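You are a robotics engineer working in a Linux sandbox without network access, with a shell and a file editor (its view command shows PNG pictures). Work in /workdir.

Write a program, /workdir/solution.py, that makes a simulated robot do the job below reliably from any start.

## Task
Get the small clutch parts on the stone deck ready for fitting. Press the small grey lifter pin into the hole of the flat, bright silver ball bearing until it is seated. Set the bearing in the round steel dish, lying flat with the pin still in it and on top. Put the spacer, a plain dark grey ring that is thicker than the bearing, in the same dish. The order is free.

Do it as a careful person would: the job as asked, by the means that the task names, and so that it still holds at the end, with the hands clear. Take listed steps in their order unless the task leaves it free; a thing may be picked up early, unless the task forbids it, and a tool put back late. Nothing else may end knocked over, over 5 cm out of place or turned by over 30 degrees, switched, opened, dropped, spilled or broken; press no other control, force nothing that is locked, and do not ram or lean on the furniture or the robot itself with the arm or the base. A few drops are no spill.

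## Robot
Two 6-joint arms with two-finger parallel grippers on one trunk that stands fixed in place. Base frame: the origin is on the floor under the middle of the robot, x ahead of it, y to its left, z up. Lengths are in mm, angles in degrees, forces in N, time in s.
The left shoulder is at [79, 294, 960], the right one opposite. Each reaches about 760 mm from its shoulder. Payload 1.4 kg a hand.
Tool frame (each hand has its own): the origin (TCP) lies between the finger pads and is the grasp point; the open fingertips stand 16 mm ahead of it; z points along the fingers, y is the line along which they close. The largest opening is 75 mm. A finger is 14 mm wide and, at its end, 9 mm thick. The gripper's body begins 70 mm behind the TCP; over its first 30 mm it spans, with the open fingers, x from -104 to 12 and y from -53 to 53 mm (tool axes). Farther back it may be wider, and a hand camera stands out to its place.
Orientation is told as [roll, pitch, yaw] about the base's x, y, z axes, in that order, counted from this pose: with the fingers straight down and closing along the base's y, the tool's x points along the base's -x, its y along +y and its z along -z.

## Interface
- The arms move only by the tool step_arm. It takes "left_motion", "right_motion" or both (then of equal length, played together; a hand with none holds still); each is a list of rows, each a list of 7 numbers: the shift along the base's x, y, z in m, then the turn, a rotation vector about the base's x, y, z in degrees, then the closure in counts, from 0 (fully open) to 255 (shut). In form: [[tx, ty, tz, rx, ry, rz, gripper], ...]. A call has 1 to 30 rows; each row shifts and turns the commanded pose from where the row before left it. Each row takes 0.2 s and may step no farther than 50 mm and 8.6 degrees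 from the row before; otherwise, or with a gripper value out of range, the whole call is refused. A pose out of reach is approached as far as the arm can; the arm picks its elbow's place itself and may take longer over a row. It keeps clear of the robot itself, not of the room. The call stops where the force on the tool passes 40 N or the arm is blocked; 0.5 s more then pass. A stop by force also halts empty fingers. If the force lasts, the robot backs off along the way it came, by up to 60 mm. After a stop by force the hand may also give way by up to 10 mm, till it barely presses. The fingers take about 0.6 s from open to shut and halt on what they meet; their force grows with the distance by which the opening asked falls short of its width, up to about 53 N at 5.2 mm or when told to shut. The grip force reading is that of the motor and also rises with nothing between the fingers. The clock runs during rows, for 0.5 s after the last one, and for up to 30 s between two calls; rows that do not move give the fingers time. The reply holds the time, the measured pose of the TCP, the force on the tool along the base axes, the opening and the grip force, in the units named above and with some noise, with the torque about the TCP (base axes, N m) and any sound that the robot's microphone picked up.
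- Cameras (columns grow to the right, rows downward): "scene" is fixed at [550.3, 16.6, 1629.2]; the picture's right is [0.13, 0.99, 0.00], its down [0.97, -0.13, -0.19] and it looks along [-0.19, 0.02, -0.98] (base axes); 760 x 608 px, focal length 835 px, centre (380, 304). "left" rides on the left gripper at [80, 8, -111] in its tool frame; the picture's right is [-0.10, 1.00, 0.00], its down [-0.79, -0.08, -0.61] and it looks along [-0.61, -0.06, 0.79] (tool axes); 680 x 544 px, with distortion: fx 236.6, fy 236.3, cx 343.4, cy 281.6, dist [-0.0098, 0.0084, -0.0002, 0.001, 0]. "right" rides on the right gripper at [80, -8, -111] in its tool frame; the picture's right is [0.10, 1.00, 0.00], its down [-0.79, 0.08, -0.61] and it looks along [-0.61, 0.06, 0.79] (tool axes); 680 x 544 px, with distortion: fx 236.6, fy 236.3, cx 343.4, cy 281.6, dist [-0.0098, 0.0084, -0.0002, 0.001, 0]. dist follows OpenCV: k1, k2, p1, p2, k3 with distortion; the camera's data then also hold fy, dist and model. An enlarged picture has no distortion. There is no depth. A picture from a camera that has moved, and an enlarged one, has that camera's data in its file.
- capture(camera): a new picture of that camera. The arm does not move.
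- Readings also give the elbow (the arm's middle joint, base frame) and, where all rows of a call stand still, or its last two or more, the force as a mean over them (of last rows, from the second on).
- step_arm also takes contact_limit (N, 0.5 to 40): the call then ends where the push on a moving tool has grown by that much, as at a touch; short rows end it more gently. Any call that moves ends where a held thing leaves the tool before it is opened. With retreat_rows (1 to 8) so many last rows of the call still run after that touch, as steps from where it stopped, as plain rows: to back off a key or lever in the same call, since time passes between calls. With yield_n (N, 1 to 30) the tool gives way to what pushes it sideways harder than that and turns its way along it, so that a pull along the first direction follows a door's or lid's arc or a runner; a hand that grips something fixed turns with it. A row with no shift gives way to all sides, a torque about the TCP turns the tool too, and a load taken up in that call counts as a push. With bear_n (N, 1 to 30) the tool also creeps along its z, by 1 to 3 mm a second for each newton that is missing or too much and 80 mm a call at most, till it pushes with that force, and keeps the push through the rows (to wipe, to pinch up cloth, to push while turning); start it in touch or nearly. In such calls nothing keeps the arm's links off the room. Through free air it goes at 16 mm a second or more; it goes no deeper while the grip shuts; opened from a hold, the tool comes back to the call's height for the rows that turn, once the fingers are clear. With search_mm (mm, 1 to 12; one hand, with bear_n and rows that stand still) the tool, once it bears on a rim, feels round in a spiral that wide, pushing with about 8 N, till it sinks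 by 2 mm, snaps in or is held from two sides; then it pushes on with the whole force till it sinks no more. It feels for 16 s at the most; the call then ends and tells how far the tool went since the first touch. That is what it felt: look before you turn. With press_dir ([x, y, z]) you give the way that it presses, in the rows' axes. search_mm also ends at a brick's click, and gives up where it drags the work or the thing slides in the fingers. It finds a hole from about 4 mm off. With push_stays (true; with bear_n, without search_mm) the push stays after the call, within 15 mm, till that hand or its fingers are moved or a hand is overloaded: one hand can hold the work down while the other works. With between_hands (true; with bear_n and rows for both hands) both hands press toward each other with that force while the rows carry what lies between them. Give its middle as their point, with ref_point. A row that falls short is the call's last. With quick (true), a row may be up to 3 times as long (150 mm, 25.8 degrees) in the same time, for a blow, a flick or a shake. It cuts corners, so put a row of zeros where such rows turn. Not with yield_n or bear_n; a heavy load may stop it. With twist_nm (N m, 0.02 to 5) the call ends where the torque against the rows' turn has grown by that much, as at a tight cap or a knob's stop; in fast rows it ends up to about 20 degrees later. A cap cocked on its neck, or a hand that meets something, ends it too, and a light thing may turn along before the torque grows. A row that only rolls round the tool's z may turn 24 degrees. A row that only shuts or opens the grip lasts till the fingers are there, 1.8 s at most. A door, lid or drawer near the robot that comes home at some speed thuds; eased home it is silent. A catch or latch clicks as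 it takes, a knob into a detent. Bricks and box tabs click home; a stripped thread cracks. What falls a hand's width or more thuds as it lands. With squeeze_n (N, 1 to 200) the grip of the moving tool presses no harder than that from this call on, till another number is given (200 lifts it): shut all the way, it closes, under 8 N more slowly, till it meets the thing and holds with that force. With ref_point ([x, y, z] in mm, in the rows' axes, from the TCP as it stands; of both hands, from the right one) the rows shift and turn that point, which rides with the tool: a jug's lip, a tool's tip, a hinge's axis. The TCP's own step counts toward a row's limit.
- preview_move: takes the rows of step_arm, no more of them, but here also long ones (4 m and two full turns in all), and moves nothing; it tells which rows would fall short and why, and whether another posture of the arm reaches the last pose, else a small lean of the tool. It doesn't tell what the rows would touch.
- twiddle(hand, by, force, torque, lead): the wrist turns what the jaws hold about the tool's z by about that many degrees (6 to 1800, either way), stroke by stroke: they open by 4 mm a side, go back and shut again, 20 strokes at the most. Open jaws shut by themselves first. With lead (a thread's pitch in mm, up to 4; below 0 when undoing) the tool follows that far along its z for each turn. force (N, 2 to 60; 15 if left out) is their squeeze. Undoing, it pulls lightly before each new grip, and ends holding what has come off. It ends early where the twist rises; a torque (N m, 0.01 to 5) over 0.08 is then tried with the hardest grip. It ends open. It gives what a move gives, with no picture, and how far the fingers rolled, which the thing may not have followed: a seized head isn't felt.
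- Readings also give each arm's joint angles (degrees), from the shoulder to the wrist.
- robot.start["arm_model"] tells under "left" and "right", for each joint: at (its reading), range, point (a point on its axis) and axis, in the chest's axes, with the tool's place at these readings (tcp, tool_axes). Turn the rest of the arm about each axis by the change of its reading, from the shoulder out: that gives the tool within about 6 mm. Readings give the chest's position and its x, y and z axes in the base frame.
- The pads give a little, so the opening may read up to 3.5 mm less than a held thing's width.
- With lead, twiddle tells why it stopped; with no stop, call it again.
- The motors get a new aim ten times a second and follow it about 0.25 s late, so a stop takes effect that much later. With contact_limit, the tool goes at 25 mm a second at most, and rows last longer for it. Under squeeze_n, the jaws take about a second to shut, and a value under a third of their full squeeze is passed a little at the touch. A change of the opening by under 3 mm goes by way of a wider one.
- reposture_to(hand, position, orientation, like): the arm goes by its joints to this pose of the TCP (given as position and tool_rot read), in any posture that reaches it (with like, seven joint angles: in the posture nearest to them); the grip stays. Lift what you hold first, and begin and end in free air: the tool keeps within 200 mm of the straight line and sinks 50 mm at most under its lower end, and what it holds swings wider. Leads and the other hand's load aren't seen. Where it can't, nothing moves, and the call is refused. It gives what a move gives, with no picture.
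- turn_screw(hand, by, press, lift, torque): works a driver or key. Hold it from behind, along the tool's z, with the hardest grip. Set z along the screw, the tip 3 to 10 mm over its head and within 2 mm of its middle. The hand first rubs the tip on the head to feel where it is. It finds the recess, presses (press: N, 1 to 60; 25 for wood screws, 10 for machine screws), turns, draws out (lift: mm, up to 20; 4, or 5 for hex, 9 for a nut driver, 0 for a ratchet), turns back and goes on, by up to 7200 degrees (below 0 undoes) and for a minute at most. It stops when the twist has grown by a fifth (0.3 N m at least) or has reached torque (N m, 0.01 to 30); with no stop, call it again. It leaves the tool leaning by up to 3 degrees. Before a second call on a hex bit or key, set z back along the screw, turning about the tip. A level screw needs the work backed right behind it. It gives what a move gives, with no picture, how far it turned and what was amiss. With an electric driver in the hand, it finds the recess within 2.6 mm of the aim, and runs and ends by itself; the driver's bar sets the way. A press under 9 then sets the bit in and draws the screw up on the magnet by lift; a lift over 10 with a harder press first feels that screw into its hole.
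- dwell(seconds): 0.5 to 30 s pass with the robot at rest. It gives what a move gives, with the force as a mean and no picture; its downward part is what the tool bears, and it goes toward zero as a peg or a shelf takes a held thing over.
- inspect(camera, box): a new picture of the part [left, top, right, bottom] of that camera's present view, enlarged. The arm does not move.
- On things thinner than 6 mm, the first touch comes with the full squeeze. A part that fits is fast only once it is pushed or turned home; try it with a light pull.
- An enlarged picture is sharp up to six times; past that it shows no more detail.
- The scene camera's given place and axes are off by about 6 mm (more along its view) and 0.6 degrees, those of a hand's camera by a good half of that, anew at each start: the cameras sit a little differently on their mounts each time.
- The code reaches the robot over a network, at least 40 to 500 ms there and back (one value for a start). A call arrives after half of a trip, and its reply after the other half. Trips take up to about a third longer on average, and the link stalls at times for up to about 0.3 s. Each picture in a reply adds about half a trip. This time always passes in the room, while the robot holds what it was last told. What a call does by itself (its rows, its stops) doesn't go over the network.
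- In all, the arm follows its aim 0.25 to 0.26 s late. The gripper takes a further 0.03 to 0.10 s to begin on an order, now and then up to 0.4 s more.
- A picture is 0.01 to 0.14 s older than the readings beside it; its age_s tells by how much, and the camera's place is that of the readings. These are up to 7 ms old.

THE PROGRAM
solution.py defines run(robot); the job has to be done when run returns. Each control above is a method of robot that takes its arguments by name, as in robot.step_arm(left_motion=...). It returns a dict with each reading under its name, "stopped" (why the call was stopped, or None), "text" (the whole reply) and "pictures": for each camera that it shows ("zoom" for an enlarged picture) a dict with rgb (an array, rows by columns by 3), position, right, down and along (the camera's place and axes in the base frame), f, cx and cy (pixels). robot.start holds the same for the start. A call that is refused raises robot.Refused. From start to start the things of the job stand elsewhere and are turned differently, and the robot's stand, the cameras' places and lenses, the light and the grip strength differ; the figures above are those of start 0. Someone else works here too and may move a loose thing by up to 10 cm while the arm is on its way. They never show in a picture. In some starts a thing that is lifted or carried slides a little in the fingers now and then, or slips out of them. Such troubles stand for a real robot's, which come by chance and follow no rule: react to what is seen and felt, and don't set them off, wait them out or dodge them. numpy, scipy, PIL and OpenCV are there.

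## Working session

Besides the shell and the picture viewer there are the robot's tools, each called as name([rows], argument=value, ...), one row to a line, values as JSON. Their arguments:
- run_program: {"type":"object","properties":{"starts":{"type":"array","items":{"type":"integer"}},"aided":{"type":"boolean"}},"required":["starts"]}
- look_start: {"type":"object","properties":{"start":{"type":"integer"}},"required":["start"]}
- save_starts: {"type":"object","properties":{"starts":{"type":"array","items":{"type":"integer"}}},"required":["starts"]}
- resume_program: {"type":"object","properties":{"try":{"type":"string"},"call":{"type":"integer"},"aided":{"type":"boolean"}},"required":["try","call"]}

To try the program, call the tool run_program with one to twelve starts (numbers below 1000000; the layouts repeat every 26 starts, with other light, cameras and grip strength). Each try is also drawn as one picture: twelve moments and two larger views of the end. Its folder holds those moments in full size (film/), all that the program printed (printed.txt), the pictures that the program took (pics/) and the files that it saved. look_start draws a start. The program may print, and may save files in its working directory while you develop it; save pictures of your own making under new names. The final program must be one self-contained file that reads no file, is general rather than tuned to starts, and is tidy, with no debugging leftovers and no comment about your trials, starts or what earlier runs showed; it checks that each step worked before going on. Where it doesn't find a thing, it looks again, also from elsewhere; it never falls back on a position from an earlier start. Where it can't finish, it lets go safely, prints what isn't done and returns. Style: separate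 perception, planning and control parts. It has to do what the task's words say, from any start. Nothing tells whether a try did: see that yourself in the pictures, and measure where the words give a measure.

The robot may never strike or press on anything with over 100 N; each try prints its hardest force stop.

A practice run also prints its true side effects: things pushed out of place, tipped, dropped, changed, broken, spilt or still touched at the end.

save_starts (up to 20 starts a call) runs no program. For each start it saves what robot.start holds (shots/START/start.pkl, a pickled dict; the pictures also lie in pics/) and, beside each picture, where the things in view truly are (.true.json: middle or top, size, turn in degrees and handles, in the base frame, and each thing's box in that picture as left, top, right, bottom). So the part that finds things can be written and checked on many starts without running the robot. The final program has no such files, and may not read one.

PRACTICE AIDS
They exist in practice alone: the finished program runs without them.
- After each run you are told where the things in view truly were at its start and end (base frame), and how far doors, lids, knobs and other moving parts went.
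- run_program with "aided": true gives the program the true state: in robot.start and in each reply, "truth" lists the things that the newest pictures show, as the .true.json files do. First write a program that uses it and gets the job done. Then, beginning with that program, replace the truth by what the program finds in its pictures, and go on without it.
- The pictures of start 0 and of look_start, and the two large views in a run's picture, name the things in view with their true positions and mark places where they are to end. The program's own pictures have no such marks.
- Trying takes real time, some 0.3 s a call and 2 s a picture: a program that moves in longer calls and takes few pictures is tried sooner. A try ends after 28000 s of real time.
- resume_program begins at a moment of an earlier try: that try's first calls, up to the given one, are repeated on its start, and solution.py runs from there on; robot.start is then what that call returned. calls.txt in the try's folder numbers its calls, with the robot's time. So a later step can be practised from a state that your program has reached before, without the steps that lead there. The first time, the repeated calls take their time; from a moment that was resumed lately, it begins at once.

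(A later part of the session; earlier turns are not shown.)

View /workdir/pics/a.png

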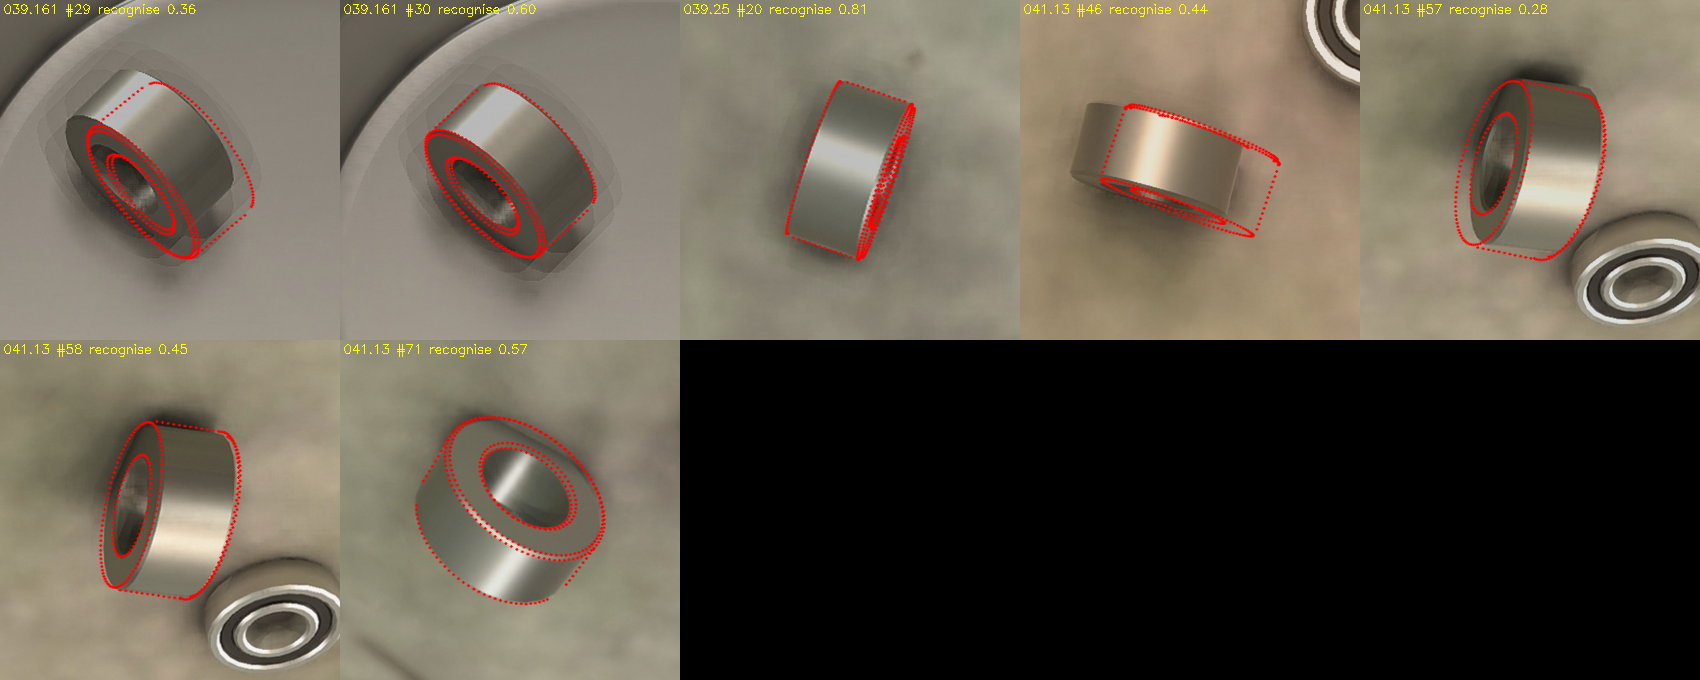

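```bash
cd /workdir && wc -l src/*.py && cat mk.sh && ls runs | tail -20 && cat src/p0_geom.py src/p1*.py
```

```text
  121 src/p0_geom.py
  171 src/p1_view.py
  285 src/p2_shapes.py
  126 src/p3_scene.py
   72 src/p4_kin.py
  413 src/p5_plan.py
  150 src/p6_arm.py
  517 src/p7_job.py
 1855 total
cat src/p*.py "$@" > solution.py; python3 -c "import solution"
039_start120
039_start122
039_start150
039_start155
039_start161
039_start163
039_start21
039_start25
040_start108
040_start30
040_start4
040_start56
041_start0
041_start1
041_start10
041_start13
041_start17
041_start3
041_start6
041_start8
"""Presses the lifter pin into the ball bearing, and puts both and the spacer in the dish.

The job goes in rounds: survey the deck, do the next thing that the survey calls for, and
survey again, so that a part that has slipped or been moved is simply found anew. The file
runs from geometry through perception, planning and control to the job itself.
Lengths are in mm, angles in degrees and forces in N.
"""

import copy
import re
from dataclasses import dataclass, replace
from functools import partial

import cv2
import numpy as np
from scipy.linalg import eigh
from scipy.optimize import least_squares
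from scipy.spatial.distance import cdist
from scipy.spatial.transform import Rotation

DECK = 720.0
UP = np.array([0.0, 0.0, 1.0])
FINGERS_DOWN = np.diag([-1.0, 1.0, -1.0])


class Trouble(Exception):
    """A step did not work out; the text tells how."""


class Link:
    """The robot's controls, with an ear for the snap of the pin in its seat."""

    def __init__(self, robot):
        self.robot, self.start = robot, robot.start
        self.heard_snap = False

    def call(self, control, **arguments):
        try:
            reply = getattr(self.robot, control)(**arguments)
        except self.robot.Refused as refusal:
            raise Trouble("%s was refused: %s" % (control, refusal))
        self.heard_snap |= bool(re.search("heard:.*snap", reply["text"]))
        return reply


# ======================================================================================
# Geometry
# ======================================================================================

def unit(v):
    return v / np.linalg.norm(v, axis=-1, keepdims=True)


def turn(vector):
    """Rotation matrix of a rotation vector in degrees."""
    x, y, z = np.radians(vector)
    angle = np.sqrt(x * x + y * y + z * z)
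    if angle < 1e-12:
        return np.eye(3)
    cross = np.array([[0, -z, y], [z, 0, -x], [-y, x, 0]]) / angle
    return np.eye(3) + np.sin(angle) * cross + (1 - np.cos(angle)) * cross @ cross


def turn_vector(matrix):
    return Rotation.from_matrix(matrix).as_rotvec(degrees=True)


def frame(position, axes=None):
    pose = np.eye(4)
    pose[:3, 3] = position
    if axes is not None:
        pose[:3, :3] = axes
    return pose


def inverse(pose):
    return frame(-pose[:3, 3] @ pose[:3, :3], pose[:3, :3].T)


def apply(pose, points):
    return np.asarray(points, float) @ pose[:3, :3].T + pose[:3, 3]


def nudged(pose, step):
    """The pose shifted by step[:3] and turned about its own origin by step[3:]."""
    return frame(pose[:3, 3] + step[:3], turn(step[3:]) @ pose[:3, :3])


def difference(goal, pose):
    """The step by which pose is nudged into goal."""
    return np.r_[goal[:3, 3] - pose[:3, 3], turn_vector(goal[:3, :3] @ pose[:3, :3].T)]


def angle_between(a, b):
    return np.degrees(np.arccos(np.clip(unit(a) @ unit(b), -1, 1)))


def level(heading):
    """Horizontal unit vector at that many degrees from the base's x."""
    return np.array([np.cos(np.radians(heading)), np.sin(np.radians(heading)), 0.0])


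def heading_of(vector):
    return np.degrees(np.arctan2(vector[1], vector[0]))


def on_deck(point, height=0.0):
    return np.array([point[0], point[1], DECK + height])


def apart(a, b):
    """Distance of two points as seen from above."""
    return float(np.hypot(a[0] - b[0], a[1] - b[1]))


def raised(pose, height):
    return frame(pose[:3, 3] + height * UP, pose[:3, :3])


def heading_gap(a, b):
    return abs((a - b + 180) % 360 - 180)


# ======================================================================================
# Perception: pictures, and the deck's grain as a map
# ======================================================================================

class View:
    """A picture with its lens and its camera's pose (axes: right, down, along)."""

    def __init__(self, picture):
        axes = np.array([picture["right"], picture["down"], picture["along"]]).T
        self.pose = frame(picture["position"], Rotation.from_matrix(axes).as_matrix())
        self.focal = np.array([picture["f"], picture.get("fy", picture["f"])])
        self.centre = np.array([picture["cx"], picture["cy"]]) - 0.5
        self.distortion = picture.get("dist")
        self.rgb = np.asarray(picture["rgb"], np.float32)
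        self.shade = blur(np.log(self.rgb + 12), 0.8)
        self.size = np.array(self.rgb.shape[1::-1])

    @property
    def eye(self):
        return self.pose[:3, 3]

    def seen_from(self, pose):
        other = copy.copy(self)
        other.pose = pose
        return other

    def pixels(self, points):
        local = (points - self.eye) @ self.pose[:3, :3]
        flat = np.clip(local[..., :2] / np.maximum(local[..., 2:], 1e-3), -3, 3)
        if self.distortion is not None:
            k1, k2, p1, p2, k3 = self.distortion[:5]
            x, y = flat[..., 0], flat[..., 1]
            r2 = x * x + y * y
            radial = 1 + r2 * (k1 + r2 * (k2 + r2 * k3))
            flat = np.stack([x * radial + 2 * p1 * x * y + p2 * (r2 + 2 * x * x),
                             y * radial + 2 * p2 * x * y + p1 * (r2 + 2 * y * y)], -1)
        return flat * self.focal + self.centre

    def shows(self, pixels, margin=2):
        return np.all((pixels >= margin) & (pixels < self.size - 1 - margin), axis=-1)

    def point_at(self, pixel, height):
        """Where a pixel's ray meets the level plane at that height (undistorted views)."""
        ray = self.pose[:3, :3] @ np.r_[(pixel - self.centre) / self.focal, 1]
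        return self.eye + ray * (height - self.eye[2]) / ray[2]

    def scale_at(self, point):
        """Pixels per millimetre."""
        return self.focal[0] / max((point - self.eye) @ self.pose[:3, 2], 1.0)


def sample(image, pixels):
    pixels = pixels.astype(np.float32)
    return cv2.remap(image, pixels[..., 0], pixels[..., 1], cv2.INTER_LINEAR,
                     borderMode=cv2.BORDER_REPLICATE)


def blur(image, sigma):
    return cv2.GaussianBlur(image, (0, 0), sigma)


def peak_offset(before, peak, after):
    """Where a parabola through three samples has its top, from the middle one."""
    return np.clip(0.5 * (before - after) / np.minimum(before - 2 * peak + after, -1e-9), -1, 1)


class Eye:
    """A camera at its present pose, and the pictures that it can take from there."""

    def __init__(self, link, camera, pose=None):
        self.link, self.camera = link, camera
        self.lens = View(link.start["pictures"][camera])
        if pose is not None:
            self.lens = self.lens.seen_from(pose)

    def wide(self):
        picture = self.link.call("capture", camera=self.camera)["pictures"][self.camera]
        return View(picture).seen_from(self.lens.pose)

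    def close_up(self, point, span):
        """An enlarged picture of so many mm round a point."""
        size = self.lens.size
        width = np.clip(span * self.lens.scale_at(point), size[0] / 6, size[0])
        half = width / 2 * size / size[0]
        middle = np.clip(self.lens.pixels(point), half, size - half)
        box = np.r_[middle - half, middle + half].round().tolist()
        picture = self.link.call("inspect", camera=self.camera, box=box)["pictures"]["zoom"]
        return View(picture).seen_from(self.lens.pose)


GRID_CORNER, GRID_SHAPE = np.array([300, -520]), np.array([560, 1040])
GRID = np.dstack([*(np.indices(GRID_SHAPE) + GRID_CORNER[:, None, None]),
                  np.full(GRID_SHAPE, DECK)])


def from_above(view, height=0.0, cells=GRID):
    """The picture laid on a level plane, 1 mm a cell, and where it is sharp enough there."""
    points = cells + height * UP
    pixels = view.pixels(points)
    blurring = ((points - view.eye) ** 2).sum(axis=2) / view.focal[0]
    sharp = blurring < 3.0 * (view.eye[2] - DECK - height)
    return sample(view.rgb, pixels), view.shows(pixels) & sharp


class DeckMap:
    """The deck from straight above, made from a scene picture.

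    Its frame is the one in which the job is planned. A hand camera finds its own pose in
    it by the stone's grain, which makes up for the errors of the arm's readings.
    """

    def __init__(self, scene, front):
        self.front = front    # the least x at which both cameras agreed on stone
        colour, self.known = from_above(scene)
        self.grain = self.grain_of(colour)

    @staticmethod
    def grain_of(colour):
        shade = np.log(colour.mean(axis=2) + 5)
        return np.clip(blur(shade, 1.5) - blur(shade, 6), -0.04, 0.04)

    def matches(self, view, half, reach):
        """Deck points as the view's pose puts them, and where the map has the same grain."""
        middle = (view.eye[:2] + 120 * unit(view.pose[:2, 2]) - GRID_CORNER).astype(int)
        low, high = np.maximum(middle - 260, 0), np.minimum(middle + 260, GRID_SHAPE)
        window = np.s_[low[0]:high[0], low[1]:high[1]]
        cells, mapped = GRID[window], self.grain[window]
        colour, usable = from_above(view, cells=cells)
        grain, usable = self.grain_of(colour), usable & self.known[window]
        seen, found = [], []
        wide = half + reach
        for i in range(wide, cells.shape[0] - wide, half):
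            for j in range(wide, cells.shape[1] - wide, half):
                patch = np.s_[i - half:i + half + 1, j - half:j + half + 1]
                if not usable[patch].all():
                    continue
                fit = cv2.matchTemplate(mapped[i - wide:i + wide + 1, j - wide:j + wide + 1],
                                        grain[patch], cv2.TM_CCOEFF_NORMED)
                a, b = np.unravel_index(fit.argmax(), fit.shape)
                if fit[a, b] > 0.55 and 0 < a < 2 * reach and 0 < b < 2 * reach:
                    shift = [a - reach + peak_offset(*fit[a - 1:a + 2, b]),
                             b - reach + peak_offset(*fit[a, b - 1:b + 2]), 0]
                    seen.append(cells[i, j])
                    found.append(cells[i, j] + shift)
        return np.array(seen), np.array(found)

    def camera_pose(self, view, rough):
        """The true pose of a hand camera, or None. With rough, view.pose may be far off."""
        for half, reach in ((22, 45), (20, 10), (16, 4))[0 if rough else 1:]:
            seen, found = self.matches(view, half, reach)
            if len(seen) < 12:
                return None
            _, agree = cv2.findHomography(seen[:, :2], found[:, :2], cv2.RANSAC, 0.5 + reach / 15)
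            if agree is None or agree.sum() < 12:
                return None
            agree = agree.ravel() > 0
            rays, found = seen[agree] - view.eye, found[agree]

            def misses(step):
                eye, turned = view.eye + step[:3], rays @ turn(step[3:]).T
                return (eye + turned * (DECK - eye[2]) / turned[:, 2:] - found)[:, :2].ravel()

            solved = least_squares(misses, np.zeros(6), loss="soft_l1", f_scale=0.3)
            view = view.seen_from(nudged(view.pose, solved.x))
        spread = np.linalg.svd(found - found.mean(axis=0))[1][1] / np.sqrt(len(found))
        if len(found) < 25 or spread < 18 or np.median(np.abs(solved.fun)) > 0.4:
            return None
        self.front = min(self.front, np.sort(found[:, 0])[3])
        return view.pose
```

```bash
cd /workdir && cat src/p2*.py src/p3*.py
```

```text
# ======================================================================================
# Perception: the parts and the fingers, found by their edges
# ======================================================================================

@dataclass(frozen=True)
class Shape:
    """A turned part, standing on its foot with its axis along z."""

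    name: str
    solids: tuple         # cylinders (radius, bottom, top) that hide what is behind them
    rims: tuple           # circular edges (radius, height)
    grip: tuple = ()      # where it is held when it stands: (radius, the fingertips' height)
    waist: float = 0.0    # the height of its widest part, where it is held when it lies
    tilts: tuple = ()     # the angles at which it comes to rest when it has fallen, or is propped
    steady: float = 45.0  # the tilt from which it safely falls back on its foot

    @property
    def radius(self):
        return max(radius for radius, _ in self.rims)

    @property
    def height(self):
        return max(height for _, height in self.rims)

    def span_at(self, tilt):
        """The heights of its lowest and highest points over the middle of its foot."""
        radii, heights = np.maximum(self.rims, 0).T
        middles, slants = heights * np.cos(np.radians(tilt)), radii * np.sin(np.radians(tilt))
        return (middles - slants).min(), (middles + slants).max()

    def hides(self, points, eye):
        """Which points lie behind the part; all in the part's own frame."""
        rays = eye - points
        a = np.maximum((rays[:, :2] ** 2).sum(axis=1), 1e-9)
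        b = (points[:, :2] * rays[:, :2]).sum(axis=1)
        rise = np.where(np.abs(rays[:, 2]) < 1e-6, 1e-6, rays[:, 2])
        hidden = np.zeros(len(points), bool)
        for radius, bottom, top in self.solids:
            root = b * b - a * ((points[:, :2] ** 2).sum(axis=1) - (radius - 0.15) ** 2)
            half = np.sqrt(np.maximum(root, 0))
            slab = np.sort([(bottom + 0.15 - points[:, 2]) / rise,
                            (top - 0.15 - points[:, 2]) / rise], axis=0)
            enter = np.maximum.reduce([(-b - half) / a, slab[0], np.zeros(len(points))])
            hidden |= (root > 0) & (np.minimum((half - b) / a, slab[1]) > enter)
        return hidden

    def outline(self, eye):
        """Points on the edges that show from eye, and the edges' directions there."""
        spacing = 1.0
        points, along = [], []
        for radius, height in self.rims:
            a = np.linspace(0, 2 * np.pi, int(2 * np.pi * radius / spacing), endpoint=False)
            points.append(np.c_[radius * np.cos(a), radius * np.sin(a), np.full(len(a), height)])
            along.append(np.c_[-np.sin(a), np.cos(a), np.zeros(len(a))])
        off_axis = np.hypot(eye[0], eye[1])
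        step = spacing * np.linalg.norm(eye) / max(off_axis, 1e-3)
        for radius, bottom, top in self.solids:
            heights = np.arange(bottom + 0.5 + step / 2, top - 0.5, step)
            for side in (-1, 1) if off_axis > 2 * radius else ():
                graze = level(heading_of(eye) + side * np.degrees(np.arccos(radius / off_axis)))
                points.append(radius * graze + heights[:, None] * UP)
                along.append(np.tile(UP, (len(heights), 1)))
        points, along = np.vstack(points), np.vstack(along)
        shown = ~self.hides(points, eye)
        return points[shown], along[shown]


PIN = Shape("pin", ((5.9, 0, 7), (9.4, 7, 9.5), (3.95, 9.5, 20.8)),
            ((5.5, -0.2), (5.9, 6.6), (9.4, 6.9), (9.4, 9.5), (3.95, 10.4), (3.9, 20.9), (2.8, 22)),
            grip=(3.95, 12.0), waist=8.5, tilts=(62, 78, 97, 117), steady=22)
BEARING = Shape("bearing", ((13.9, 0, 7.2),),
                ((13.7, -0.2), (13.9, 7.4), (11.4, 7.35), (8.5, 7.35), (6.2, 7.35),
                 (11.4, 0), (8.5, 0), (6.2, 0)),
                grip=(14, 1.8), waist=4.0, tilts=(40, 90))
FITTED = Shape("bearing with the pin", ((13.9, 0, 7.2), (9.4, 7.2, 10.5), (3.95, 10.5, 21.8)),
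               ((13.7, -0.2), (13.9, 7.4), (11.4, 7.35), (9.4, 7.9), (9.4, 10.5), (3.95, 11.4),
                (3.9, 21.9), (2.8, 23), (11.4, 0), (8.5, 0), (6.2, 0)),
               grip=(3.95, 13.0), waist=4.0, tilts=(32, 48, 90, 124))
SPACER = Shape("spacer", ((14.9, 0, 13.2),),
               ((14.6, -0.3), (14.9, 13.4), (14.3, 14), (9.0, 14), (8.35, 13.4), (9.0, 0)),
               grip=(15, 4.0), waist=7.0, tilts=(45, 90))
PARTS = (SPACER, FITTED, PIN, BEARING)
DISH = Shape("dish", (), ((74.5, 41.3), (63.5, 10.0)))
DISH_FLOOR = 14.0    # the height at which parts rest in the dish
BEARING_TOP = 8.0


@dataclass
class Thing:
    """A part at its pose, and the share of its edges that a picture bore out."""

    shape: Shape
    pose: np.ndarray
    share: float = 0.0

    @property
    def axis(self):
        return self.pose[:3, 2]

    @property
    def tilt(self):
        return angle_between(self.axis, UP)

    @property
    def stands(self):
        return self.tilt < 15

    @property
    def foot(self):
        return self.pose[:3, 3]

    @property
    def middle(self):
        return self.foot + self.axis * self.shape.height / 2

    @property
    def bottom(self):
        return self.foot[2] + self.shape.span_at(self.tilt)[0]

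    @property
    def top(self):
        return self.foot[2] + self.shape.span_at(self.tilt)[1]

    def moved_by(self, pose):
        return Thing(self.shape, pose @ self.pose, self.share)


def resting(shape, point, tilt=0, heading=0):
    """A thing whose middle is over a point of the surface on which it rests."""
    axes = turn([0, 0, heading]) @ turn([0, tilt, 0])
    foot = point - axes[:, 2] * [1, 1, 0] * shape.height / 2
    return Thing(shape, frame(foot - (shape.span_at(tilt)[0] if tilt else 0) * UP, axes))


def edge_pixels(view, pose, points, along):
    """Where edge points of a thing at that pose fall in the picture, and the edges' normals."""
    pixels = view.pixels(apply(pose, points))
    ahead = unit(view.pixels(apply(pose, points + 0.05 * along)) - pixels + 1e-9)
    return pixels, np.c_[-ahead[:, 1], ahead[:, 0]]


def nearest_edges(shade, pixels, normals, reach):
    """For each pixel: how far along its normal a clear edge lies, and that edge's contrast."""
    steps = np.arange(-reach - 1.5, reach + 1.6, 0.5)
    line = pixels[:, None] + steps[:, None] * normals[:, None]
    sideways = normals[:, None, ::-1] * [1, -1]
    profile = sum(sample(shade, line + k * sideways) for k in (-1.5, 0, 1.5)) / 3
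    slope = np.linalg.norm(profile[:, 2:] - profile[:, :-2], axis=2)
    middle, steps = slope[:, 1:-1], steps[2:-2]
    peaks = middle * (middle >= slope[:, :-2]) * (middle > slope[:, 2:])
    best = (np.minimum(peaks, 0.12) * np.exp(-(steps / reach) ** 2 * 1.5)).argmax(axis=1)
    rows = np.arange(len(pixels))
    fine = peak_offset(slope[rows, best], slope[rows, best + 1], slope[rows, best + 2])
    return steps[best] + 0.5 * fine, peaks[rows, best]


def fit_edges(view, outline, pose, slack):
    """Moves a thing until its edges lie on those of the picture.

    outline(pose) gives the edges in the thing's frame. slack tells how far the pose may be
    off: along x, y, z in mm and about them in degrees. Returns the pose and the share of
    the edges that the picture bears out.
    """
    first = pose
    scale = view.scale_at(pose[:3, 3])
    for reach in np.maximum(np.array([1.2, 0.8, 0.5, 0.35, 0.35]) * scale, 1.5):
        points, along = outline(pose)
        pixels, normals = edge_pixels(view, pose, points, along)
        inside = view.shows(pixels)
        if inside.sum() < 20:
            return first, 0.0
        points, pixels, normals = points[inside], pixels[inside], normals[inside]
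        offsets, contrast = nearest_edges(view.shade, pixels, normals, reach)
        trust = np.clip((contrast - 0.015) / 0.04, 0, 1)
        slopes = np.column_stack([
            ((view.pixels(apply(nudged(pose, 0.01 * e), points)) - pixels) * normals).sum(axis=1)
            for e in np.eye(6)]) / 0.01
        prior = 1 / np.asarray(slack, float) ** 2
        step = np.zeros(6)
        for _ in range(5):
            misses = offsets - slopes @ step
            weights = trust / (1 + (misses / (0.4 * reach)) ** 2) ** 2 / 8
            step = np.linalg.solve(slopes.T @ (slopes * weights[:, None]) + np.diag(prior),
                                   slopes.T @ (weights * offsets) + prior * difference(first, pose))
        pose = nudged(pose, step)
    near = np.abs(offsets - slopes @ step) < max(0.3 * scale, 0.8)
    return pose, share_of(trust * near, pixels / scale, normals) * inside.mean()


def share_of(borne_out, spots, normals):
    """The share of an outline that is borne out. Edges of one direction alone count little."""
    lengths = 1 / np.exp(-cdist(spots, spots, "sqeuclidean")).sum(axis=1)
    whole, part = (normals.T @ (normals * weights[:, None])
                   for weights in (lengths, lengths * borne_out))
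    weakest = eigh(part, whole + 1e-6 * np.eye(2), eigvals_only=True)[0]
    return float(min(np.average(borne_out, weights=lengths), weakest + 0.25))


def edge_field(shade):
    """A picture's edges as vectors at twice their angle, no longer than one."""
    dx, dy = (cv2.Scharr(shade, cv2.CV_32F, *order) / 32 for order in ((1, 0), (0, 1)))
    field = np.dstack([(dx * dx - dy * dy).sum(axis=2), (2 * dx * dy).sum(axis=2)])
    return field / (np.linalg.norm(field, axis=2, keepdims=True) + 0.06 ** 2)


def likeness(field, spots, normals):
    """For each cell, how well edges at these spots from it agree with the edge field."""
    spots = np.round(spots).astype(int)
    half = np.abs(spots).max() + 1
    stamp = np.zeros((2 * half + 1, 2 * half + 1, 2), np.float32)
    doubled = np.c_[normals[:, 0] ** 2 - normals[:, 1] ** 2, 2 * normals[:, 0] * normals[:, 1]]
    np.add.at(stamp, (spots[:, 1] + half, spots[:, 0] + half), doubled / len(spots))
    return sum(cv2.filter2D(field[..., k], -1, stamp[..., k], borderType=cv2.BORDER_CONSTANT)
               for k in (0, 1))


class Finder:
    """Looks for outlines, up to size mm in radius, within so many mm of a point."""

    def __init__(self, view, point, within, size=20):
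        self.view, self.scale = view, view.scale_at(point)
        self.shrink = min(1.0, 2 / self.scale)
        half = int((within + size) * self.scale * self.shrink)
        steps = np.arange(-half, half + 1) / self.shrink
        offsets = np.dstack(np.meshgrid(steps, steps))
        self.cells = view.pixels(point) + offsets
        self.beyond = np.linalg.norm(offsets, axis=2) > within * self.scale
        shade = sample(blur(view.shade, 0.3 / self.shrink), self.cells)
        self.field = edge_field(shade) * view.shows(self.cells)[..., None]

    def search(self, outline, pose, middle, level_only):
        """Shifts the pose, level or across the view, to the best match: (score, pose)."""
        pixels, normals = edge_pixels(self.view, pose, *outline(pose))
        origin = self.view.pixels(middle)
        score = likeness(self.field, (pixels - origin) * self.shrink, normals)
        score[self.beyond] = -1
        best = np.unravel_index(score.argmax(), score.shape)
        if level_only:
            shift = self.view.point_at(self.cells[best], middle[2]) - middle
        else:
            shift = self.view.pose[:3, :2] @ (self.cells[best] - origin) / self.scale
        return float(score[best]), frame(shift) @ pose

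    def best_of(self, guesses, slack, level_only=True, fitted=3):
        """The one of the guessed things that the picture bears out best, fitted to it."""
        def outline(shape):
            return lambda pose: shape.outline(apply(inverse(pose), self.view.eye))

        matches = [(*self.search(outline(guess.shape), guess.pose, guess.middle, level_only),
                    guess.shape) for guess in guesses]
        matches.sort(key=lambda match: -match[0])
        return max((Thing(shape, *fit_edges(self.view, outline(shape), pose, slack))
                    for _, pose, shape in matches[:fitted]), key=lambda thing: thing.share)


STANDING_SLACK = (5, 5, 0.7, 0.3, 0.3, 0.01)
GRAZING_SLACK = (3, 3, 2, 0.3, 0.3, 0.01)
LYING_SLACK = (5, 5, 1.2, 8, 8, 8)
HELD_SLACK = (1.5, 0.7, 1.5, 1, 4, 1)
FINGER_SLACK = (15, 15, 15, 0.35, 0.35, 0.35)

FINGER_EDGE = np.array([[6.0, 1.2, 15.3], [6.0, 2.44, 15.2], [5.8, 3.0, 14.6],
                        [5.9, 7.6, -11.6], [6.2, 14.8, -29.5]])


def fingers_in(view, gap):
    """Where the open fingers show in a view posed in the tool's frame: (pose, share)."""
    points, along = [], []
    for side in (-1, 1):
        corners = (FINGER_EDGE + [0, gap / 2, 0]) * [1, side, 1]
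        for a, b, count in zip(corners, corners[1:], (4, 3, 25, 20)):
            points += [a + (b - a) * (i + 0.5) / count for i in range(count)]
            along += [unit(b - a)] * count

    def outline(_):
        return np.array(points), np.array(along)

    finder, fits = Finder(view, np.zeros(3), 11, gap / 2 + 35), []
    for depth in (0, -5, 5, -10, 10):
        _, pose = finder.search(outline, frame(depth * view.pose[:3, 2]), np.zeros(3), False)
        pose, _ = fit_edges(view, outline, pose, FINGER_SLACK)
        fits.append(fit_edges(view, outline, pose, FINGER_SLACK))
    return max(fits, key=lambda fit: fit[1])


# ======================================================================================
# Perception: what lies where on the deck
# ======================================================================================

SURE = 0.55   # the share of a part's edges that has to show


def cell_of(point):
    """The column and row of a point in the pictures from above."""
    return tuple(int(v) for v in (point[:2] - GRID_CORNER)[::-1])


def steepness(colour, sigma):
    shade = blur(np.log(colour + 12), sigma)
    squares = sum(cv2.Scharr(shade, cv2.CV_32F, *order) ** 2 for order in ((1, 0), (0, 1)))
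    return np.sqrt(squares.mean(axis=2)) / 32


def find_dish(view):
    """The dish, by its two circles, or None."""
    angles = np.linspace(0, 2 * np.pi, 400)
    normals = np.c_[np.cos(angles), np.sin(angles)]
    score = 0
    for radius, height in DISH.rims:
        colour, sharp = from_above(view, height)
        field = edge_field(blur(np.log(colour + 12), 1.0)) * sharp[..., None]
        score = score + blur(likeness(field, radius * normals, normals), 1.0) / 2
    best = np.unravel_index(score.argmax(), score.shape)
    return Thing(DISH, frame(GRID[best]), score[best]) if score[best] > 0.25 else None


def in_dish(point, dish):
    return dish is not None and apart(point, dish.foot) < DISH.rims[1][0]


def surface_at(point, dish):
    """The point of the deck or of the dish's floor under a point."""
    return on_deck(point, DISH_FLOOR if in_dish(point, dish) else 0)


def traced(view, circles, thickness):
    """A mask, seen from above, of level circles (middle, radius) as the view shows them."""
    mask = np.zeros(GRID_SHAPE, np.uint8)
    for middle, radius in circles:
        stretch = (view.eye[2] - DECK) / (view.eye[2] - middle[2])
        centre = cell_of(view.eye + (middle - view.eye) * stretch)
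        cv2.circle(mask, centre, int(radius * stretch), 1, thickness)
    return mask > 0


def blobs_in(view, dish, count):
    """The places where something small stands out from the stone, the clearest first."""
    def disc(outer, inner=-1):
        distance = np.hypot(*np.mgrid[-outer:outer + 1, -outer:outer + 1])
        inside = ((distance <= outer) & (distance > inner)).astype(np.float32)
        return inside / inside.sum()

    colour, sharp = from_above(view)
    busy = np.clip((steepness(colour, 0.8) - 0.015) / 0.03, 0, 1) * sharp
    if dish is not None:
        busy[traced(view, [(dish.foot + h * UP, radius) for radius, h in DISH.rims], 11)] = 0
    score = cv2.filter2D(busy, -1, disc(13)) - cv2.filter2D(busy, -1, disc(30, 20))
    score[~sharp | (GRID[..., 0] < 350)] = 0
    places = []
    while len(places) < count and score.max() > 0.2:
        best = np.unravel_index(score.argmax(), score.shape)
        pixel = view.pixels(GRID[best])
        over_deck, over_dish = (view.point_at(pixel, DECK + 6 + floor) for floor in (0, DISH_FLOOR))
        places.append(surface_at(over_dish if in_dish(over_dish, dish) else over_deck, dish))
        cv2.circle(score, cell_of(GRID[best]), 20, 0, -1)
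    return places


def bustle_round(view, thing):
    """The share of a thing's close surroundings in the picture that is taken up by edges."""
    outline = thing.shape.outline(apply(inverse(thing.pose), view.eye))
    pixels, _ = edge_pixels(view, thing.pose, *outline)
    scale = view.scale_at(thing.middle)
    outside = np.ones(view.size[::-1], np.uint8)
    cv2.fillConvexPoly(outside, cv2.convexHull(pixels.astype(np.int32)), 0)
    distance = cv2.distanceTransform(outside, cv2.DIST_L2, 3) / scale
    around = (distance > 1.5) & (distance < 9)
    return (steepness(view.rgb, scale / 4)[around] * scale > 0.2).sum() / max(around.sum(), 1)


def recognise(view, place, shapes, fallen, unlikely=()):
    """The likeliest part near a place, standing or fallen over. Edges round it count against it."""
    finder, found = Finder(view, place + 6 * UP, 16), []
    for shape in shapes:
        if fallen:
            thing = finder.best_of([resting(shape, place, tilt, heading) for tilt in shape.tilts
                                    for heading in range(0, 360, 15)], LYING_SLACK, fitted=4)
        else:
            thing = finder.best_of([resting(shape, place)], STANDING_SLACK)
        doubt = 2 * bustle_round(view, thing) + 0.15 * (shape in unlikely)
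        found.append(replace(thing, share=thing.share - doubt))
    return max(found, key=lambda thing: thing.share)


def missing_in(found):
    """The parts that are yet to be found. The pin and the bearing may have become one."""
    if FITTED in found:
        wanted = (SPACER,)
    elif PIN in found or BEARING in found:
        wanted = (SPACER, PIN, BEARING)
    else:
        wanted = PARTS
    return [shape for shape in wanted if shape not in found]


def clutter_in(view, things):
    """For each cell of the deck, how far off the nearest large unknown thing shows."""
    colour, sharp = from_above(view)
    edges = (steepness(colour, 1.5) > 0.028) & sharp
    edges &= GRID[..., 0] > min(thing.foot[0] for thing in things)
    edges &= ~traced(view, [(on_deck(thing.middle, height), thing.shape.radius + 16)
                            for thing in things for height in (0, thing.top - DECK)], -1)
    free = np.ones(GRID_SHAPE, np.uint8)
    for contour in cv2.findContours(edges.astype(np.uint8), cv2.RETR_EXTERNAL,
                                    cv2.CHAIN_APPROX_SIMPLE)[0]:
        short, long = sorted(cv2.minAreaRect(contour)[1])
        if short > 25 and long > 50:
            cv2.fillConvexPoly(free, cv2.convexHull(contour), 0)
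    return cv2.distanceTransform(free, cv2.DIST_L2, 3)
```

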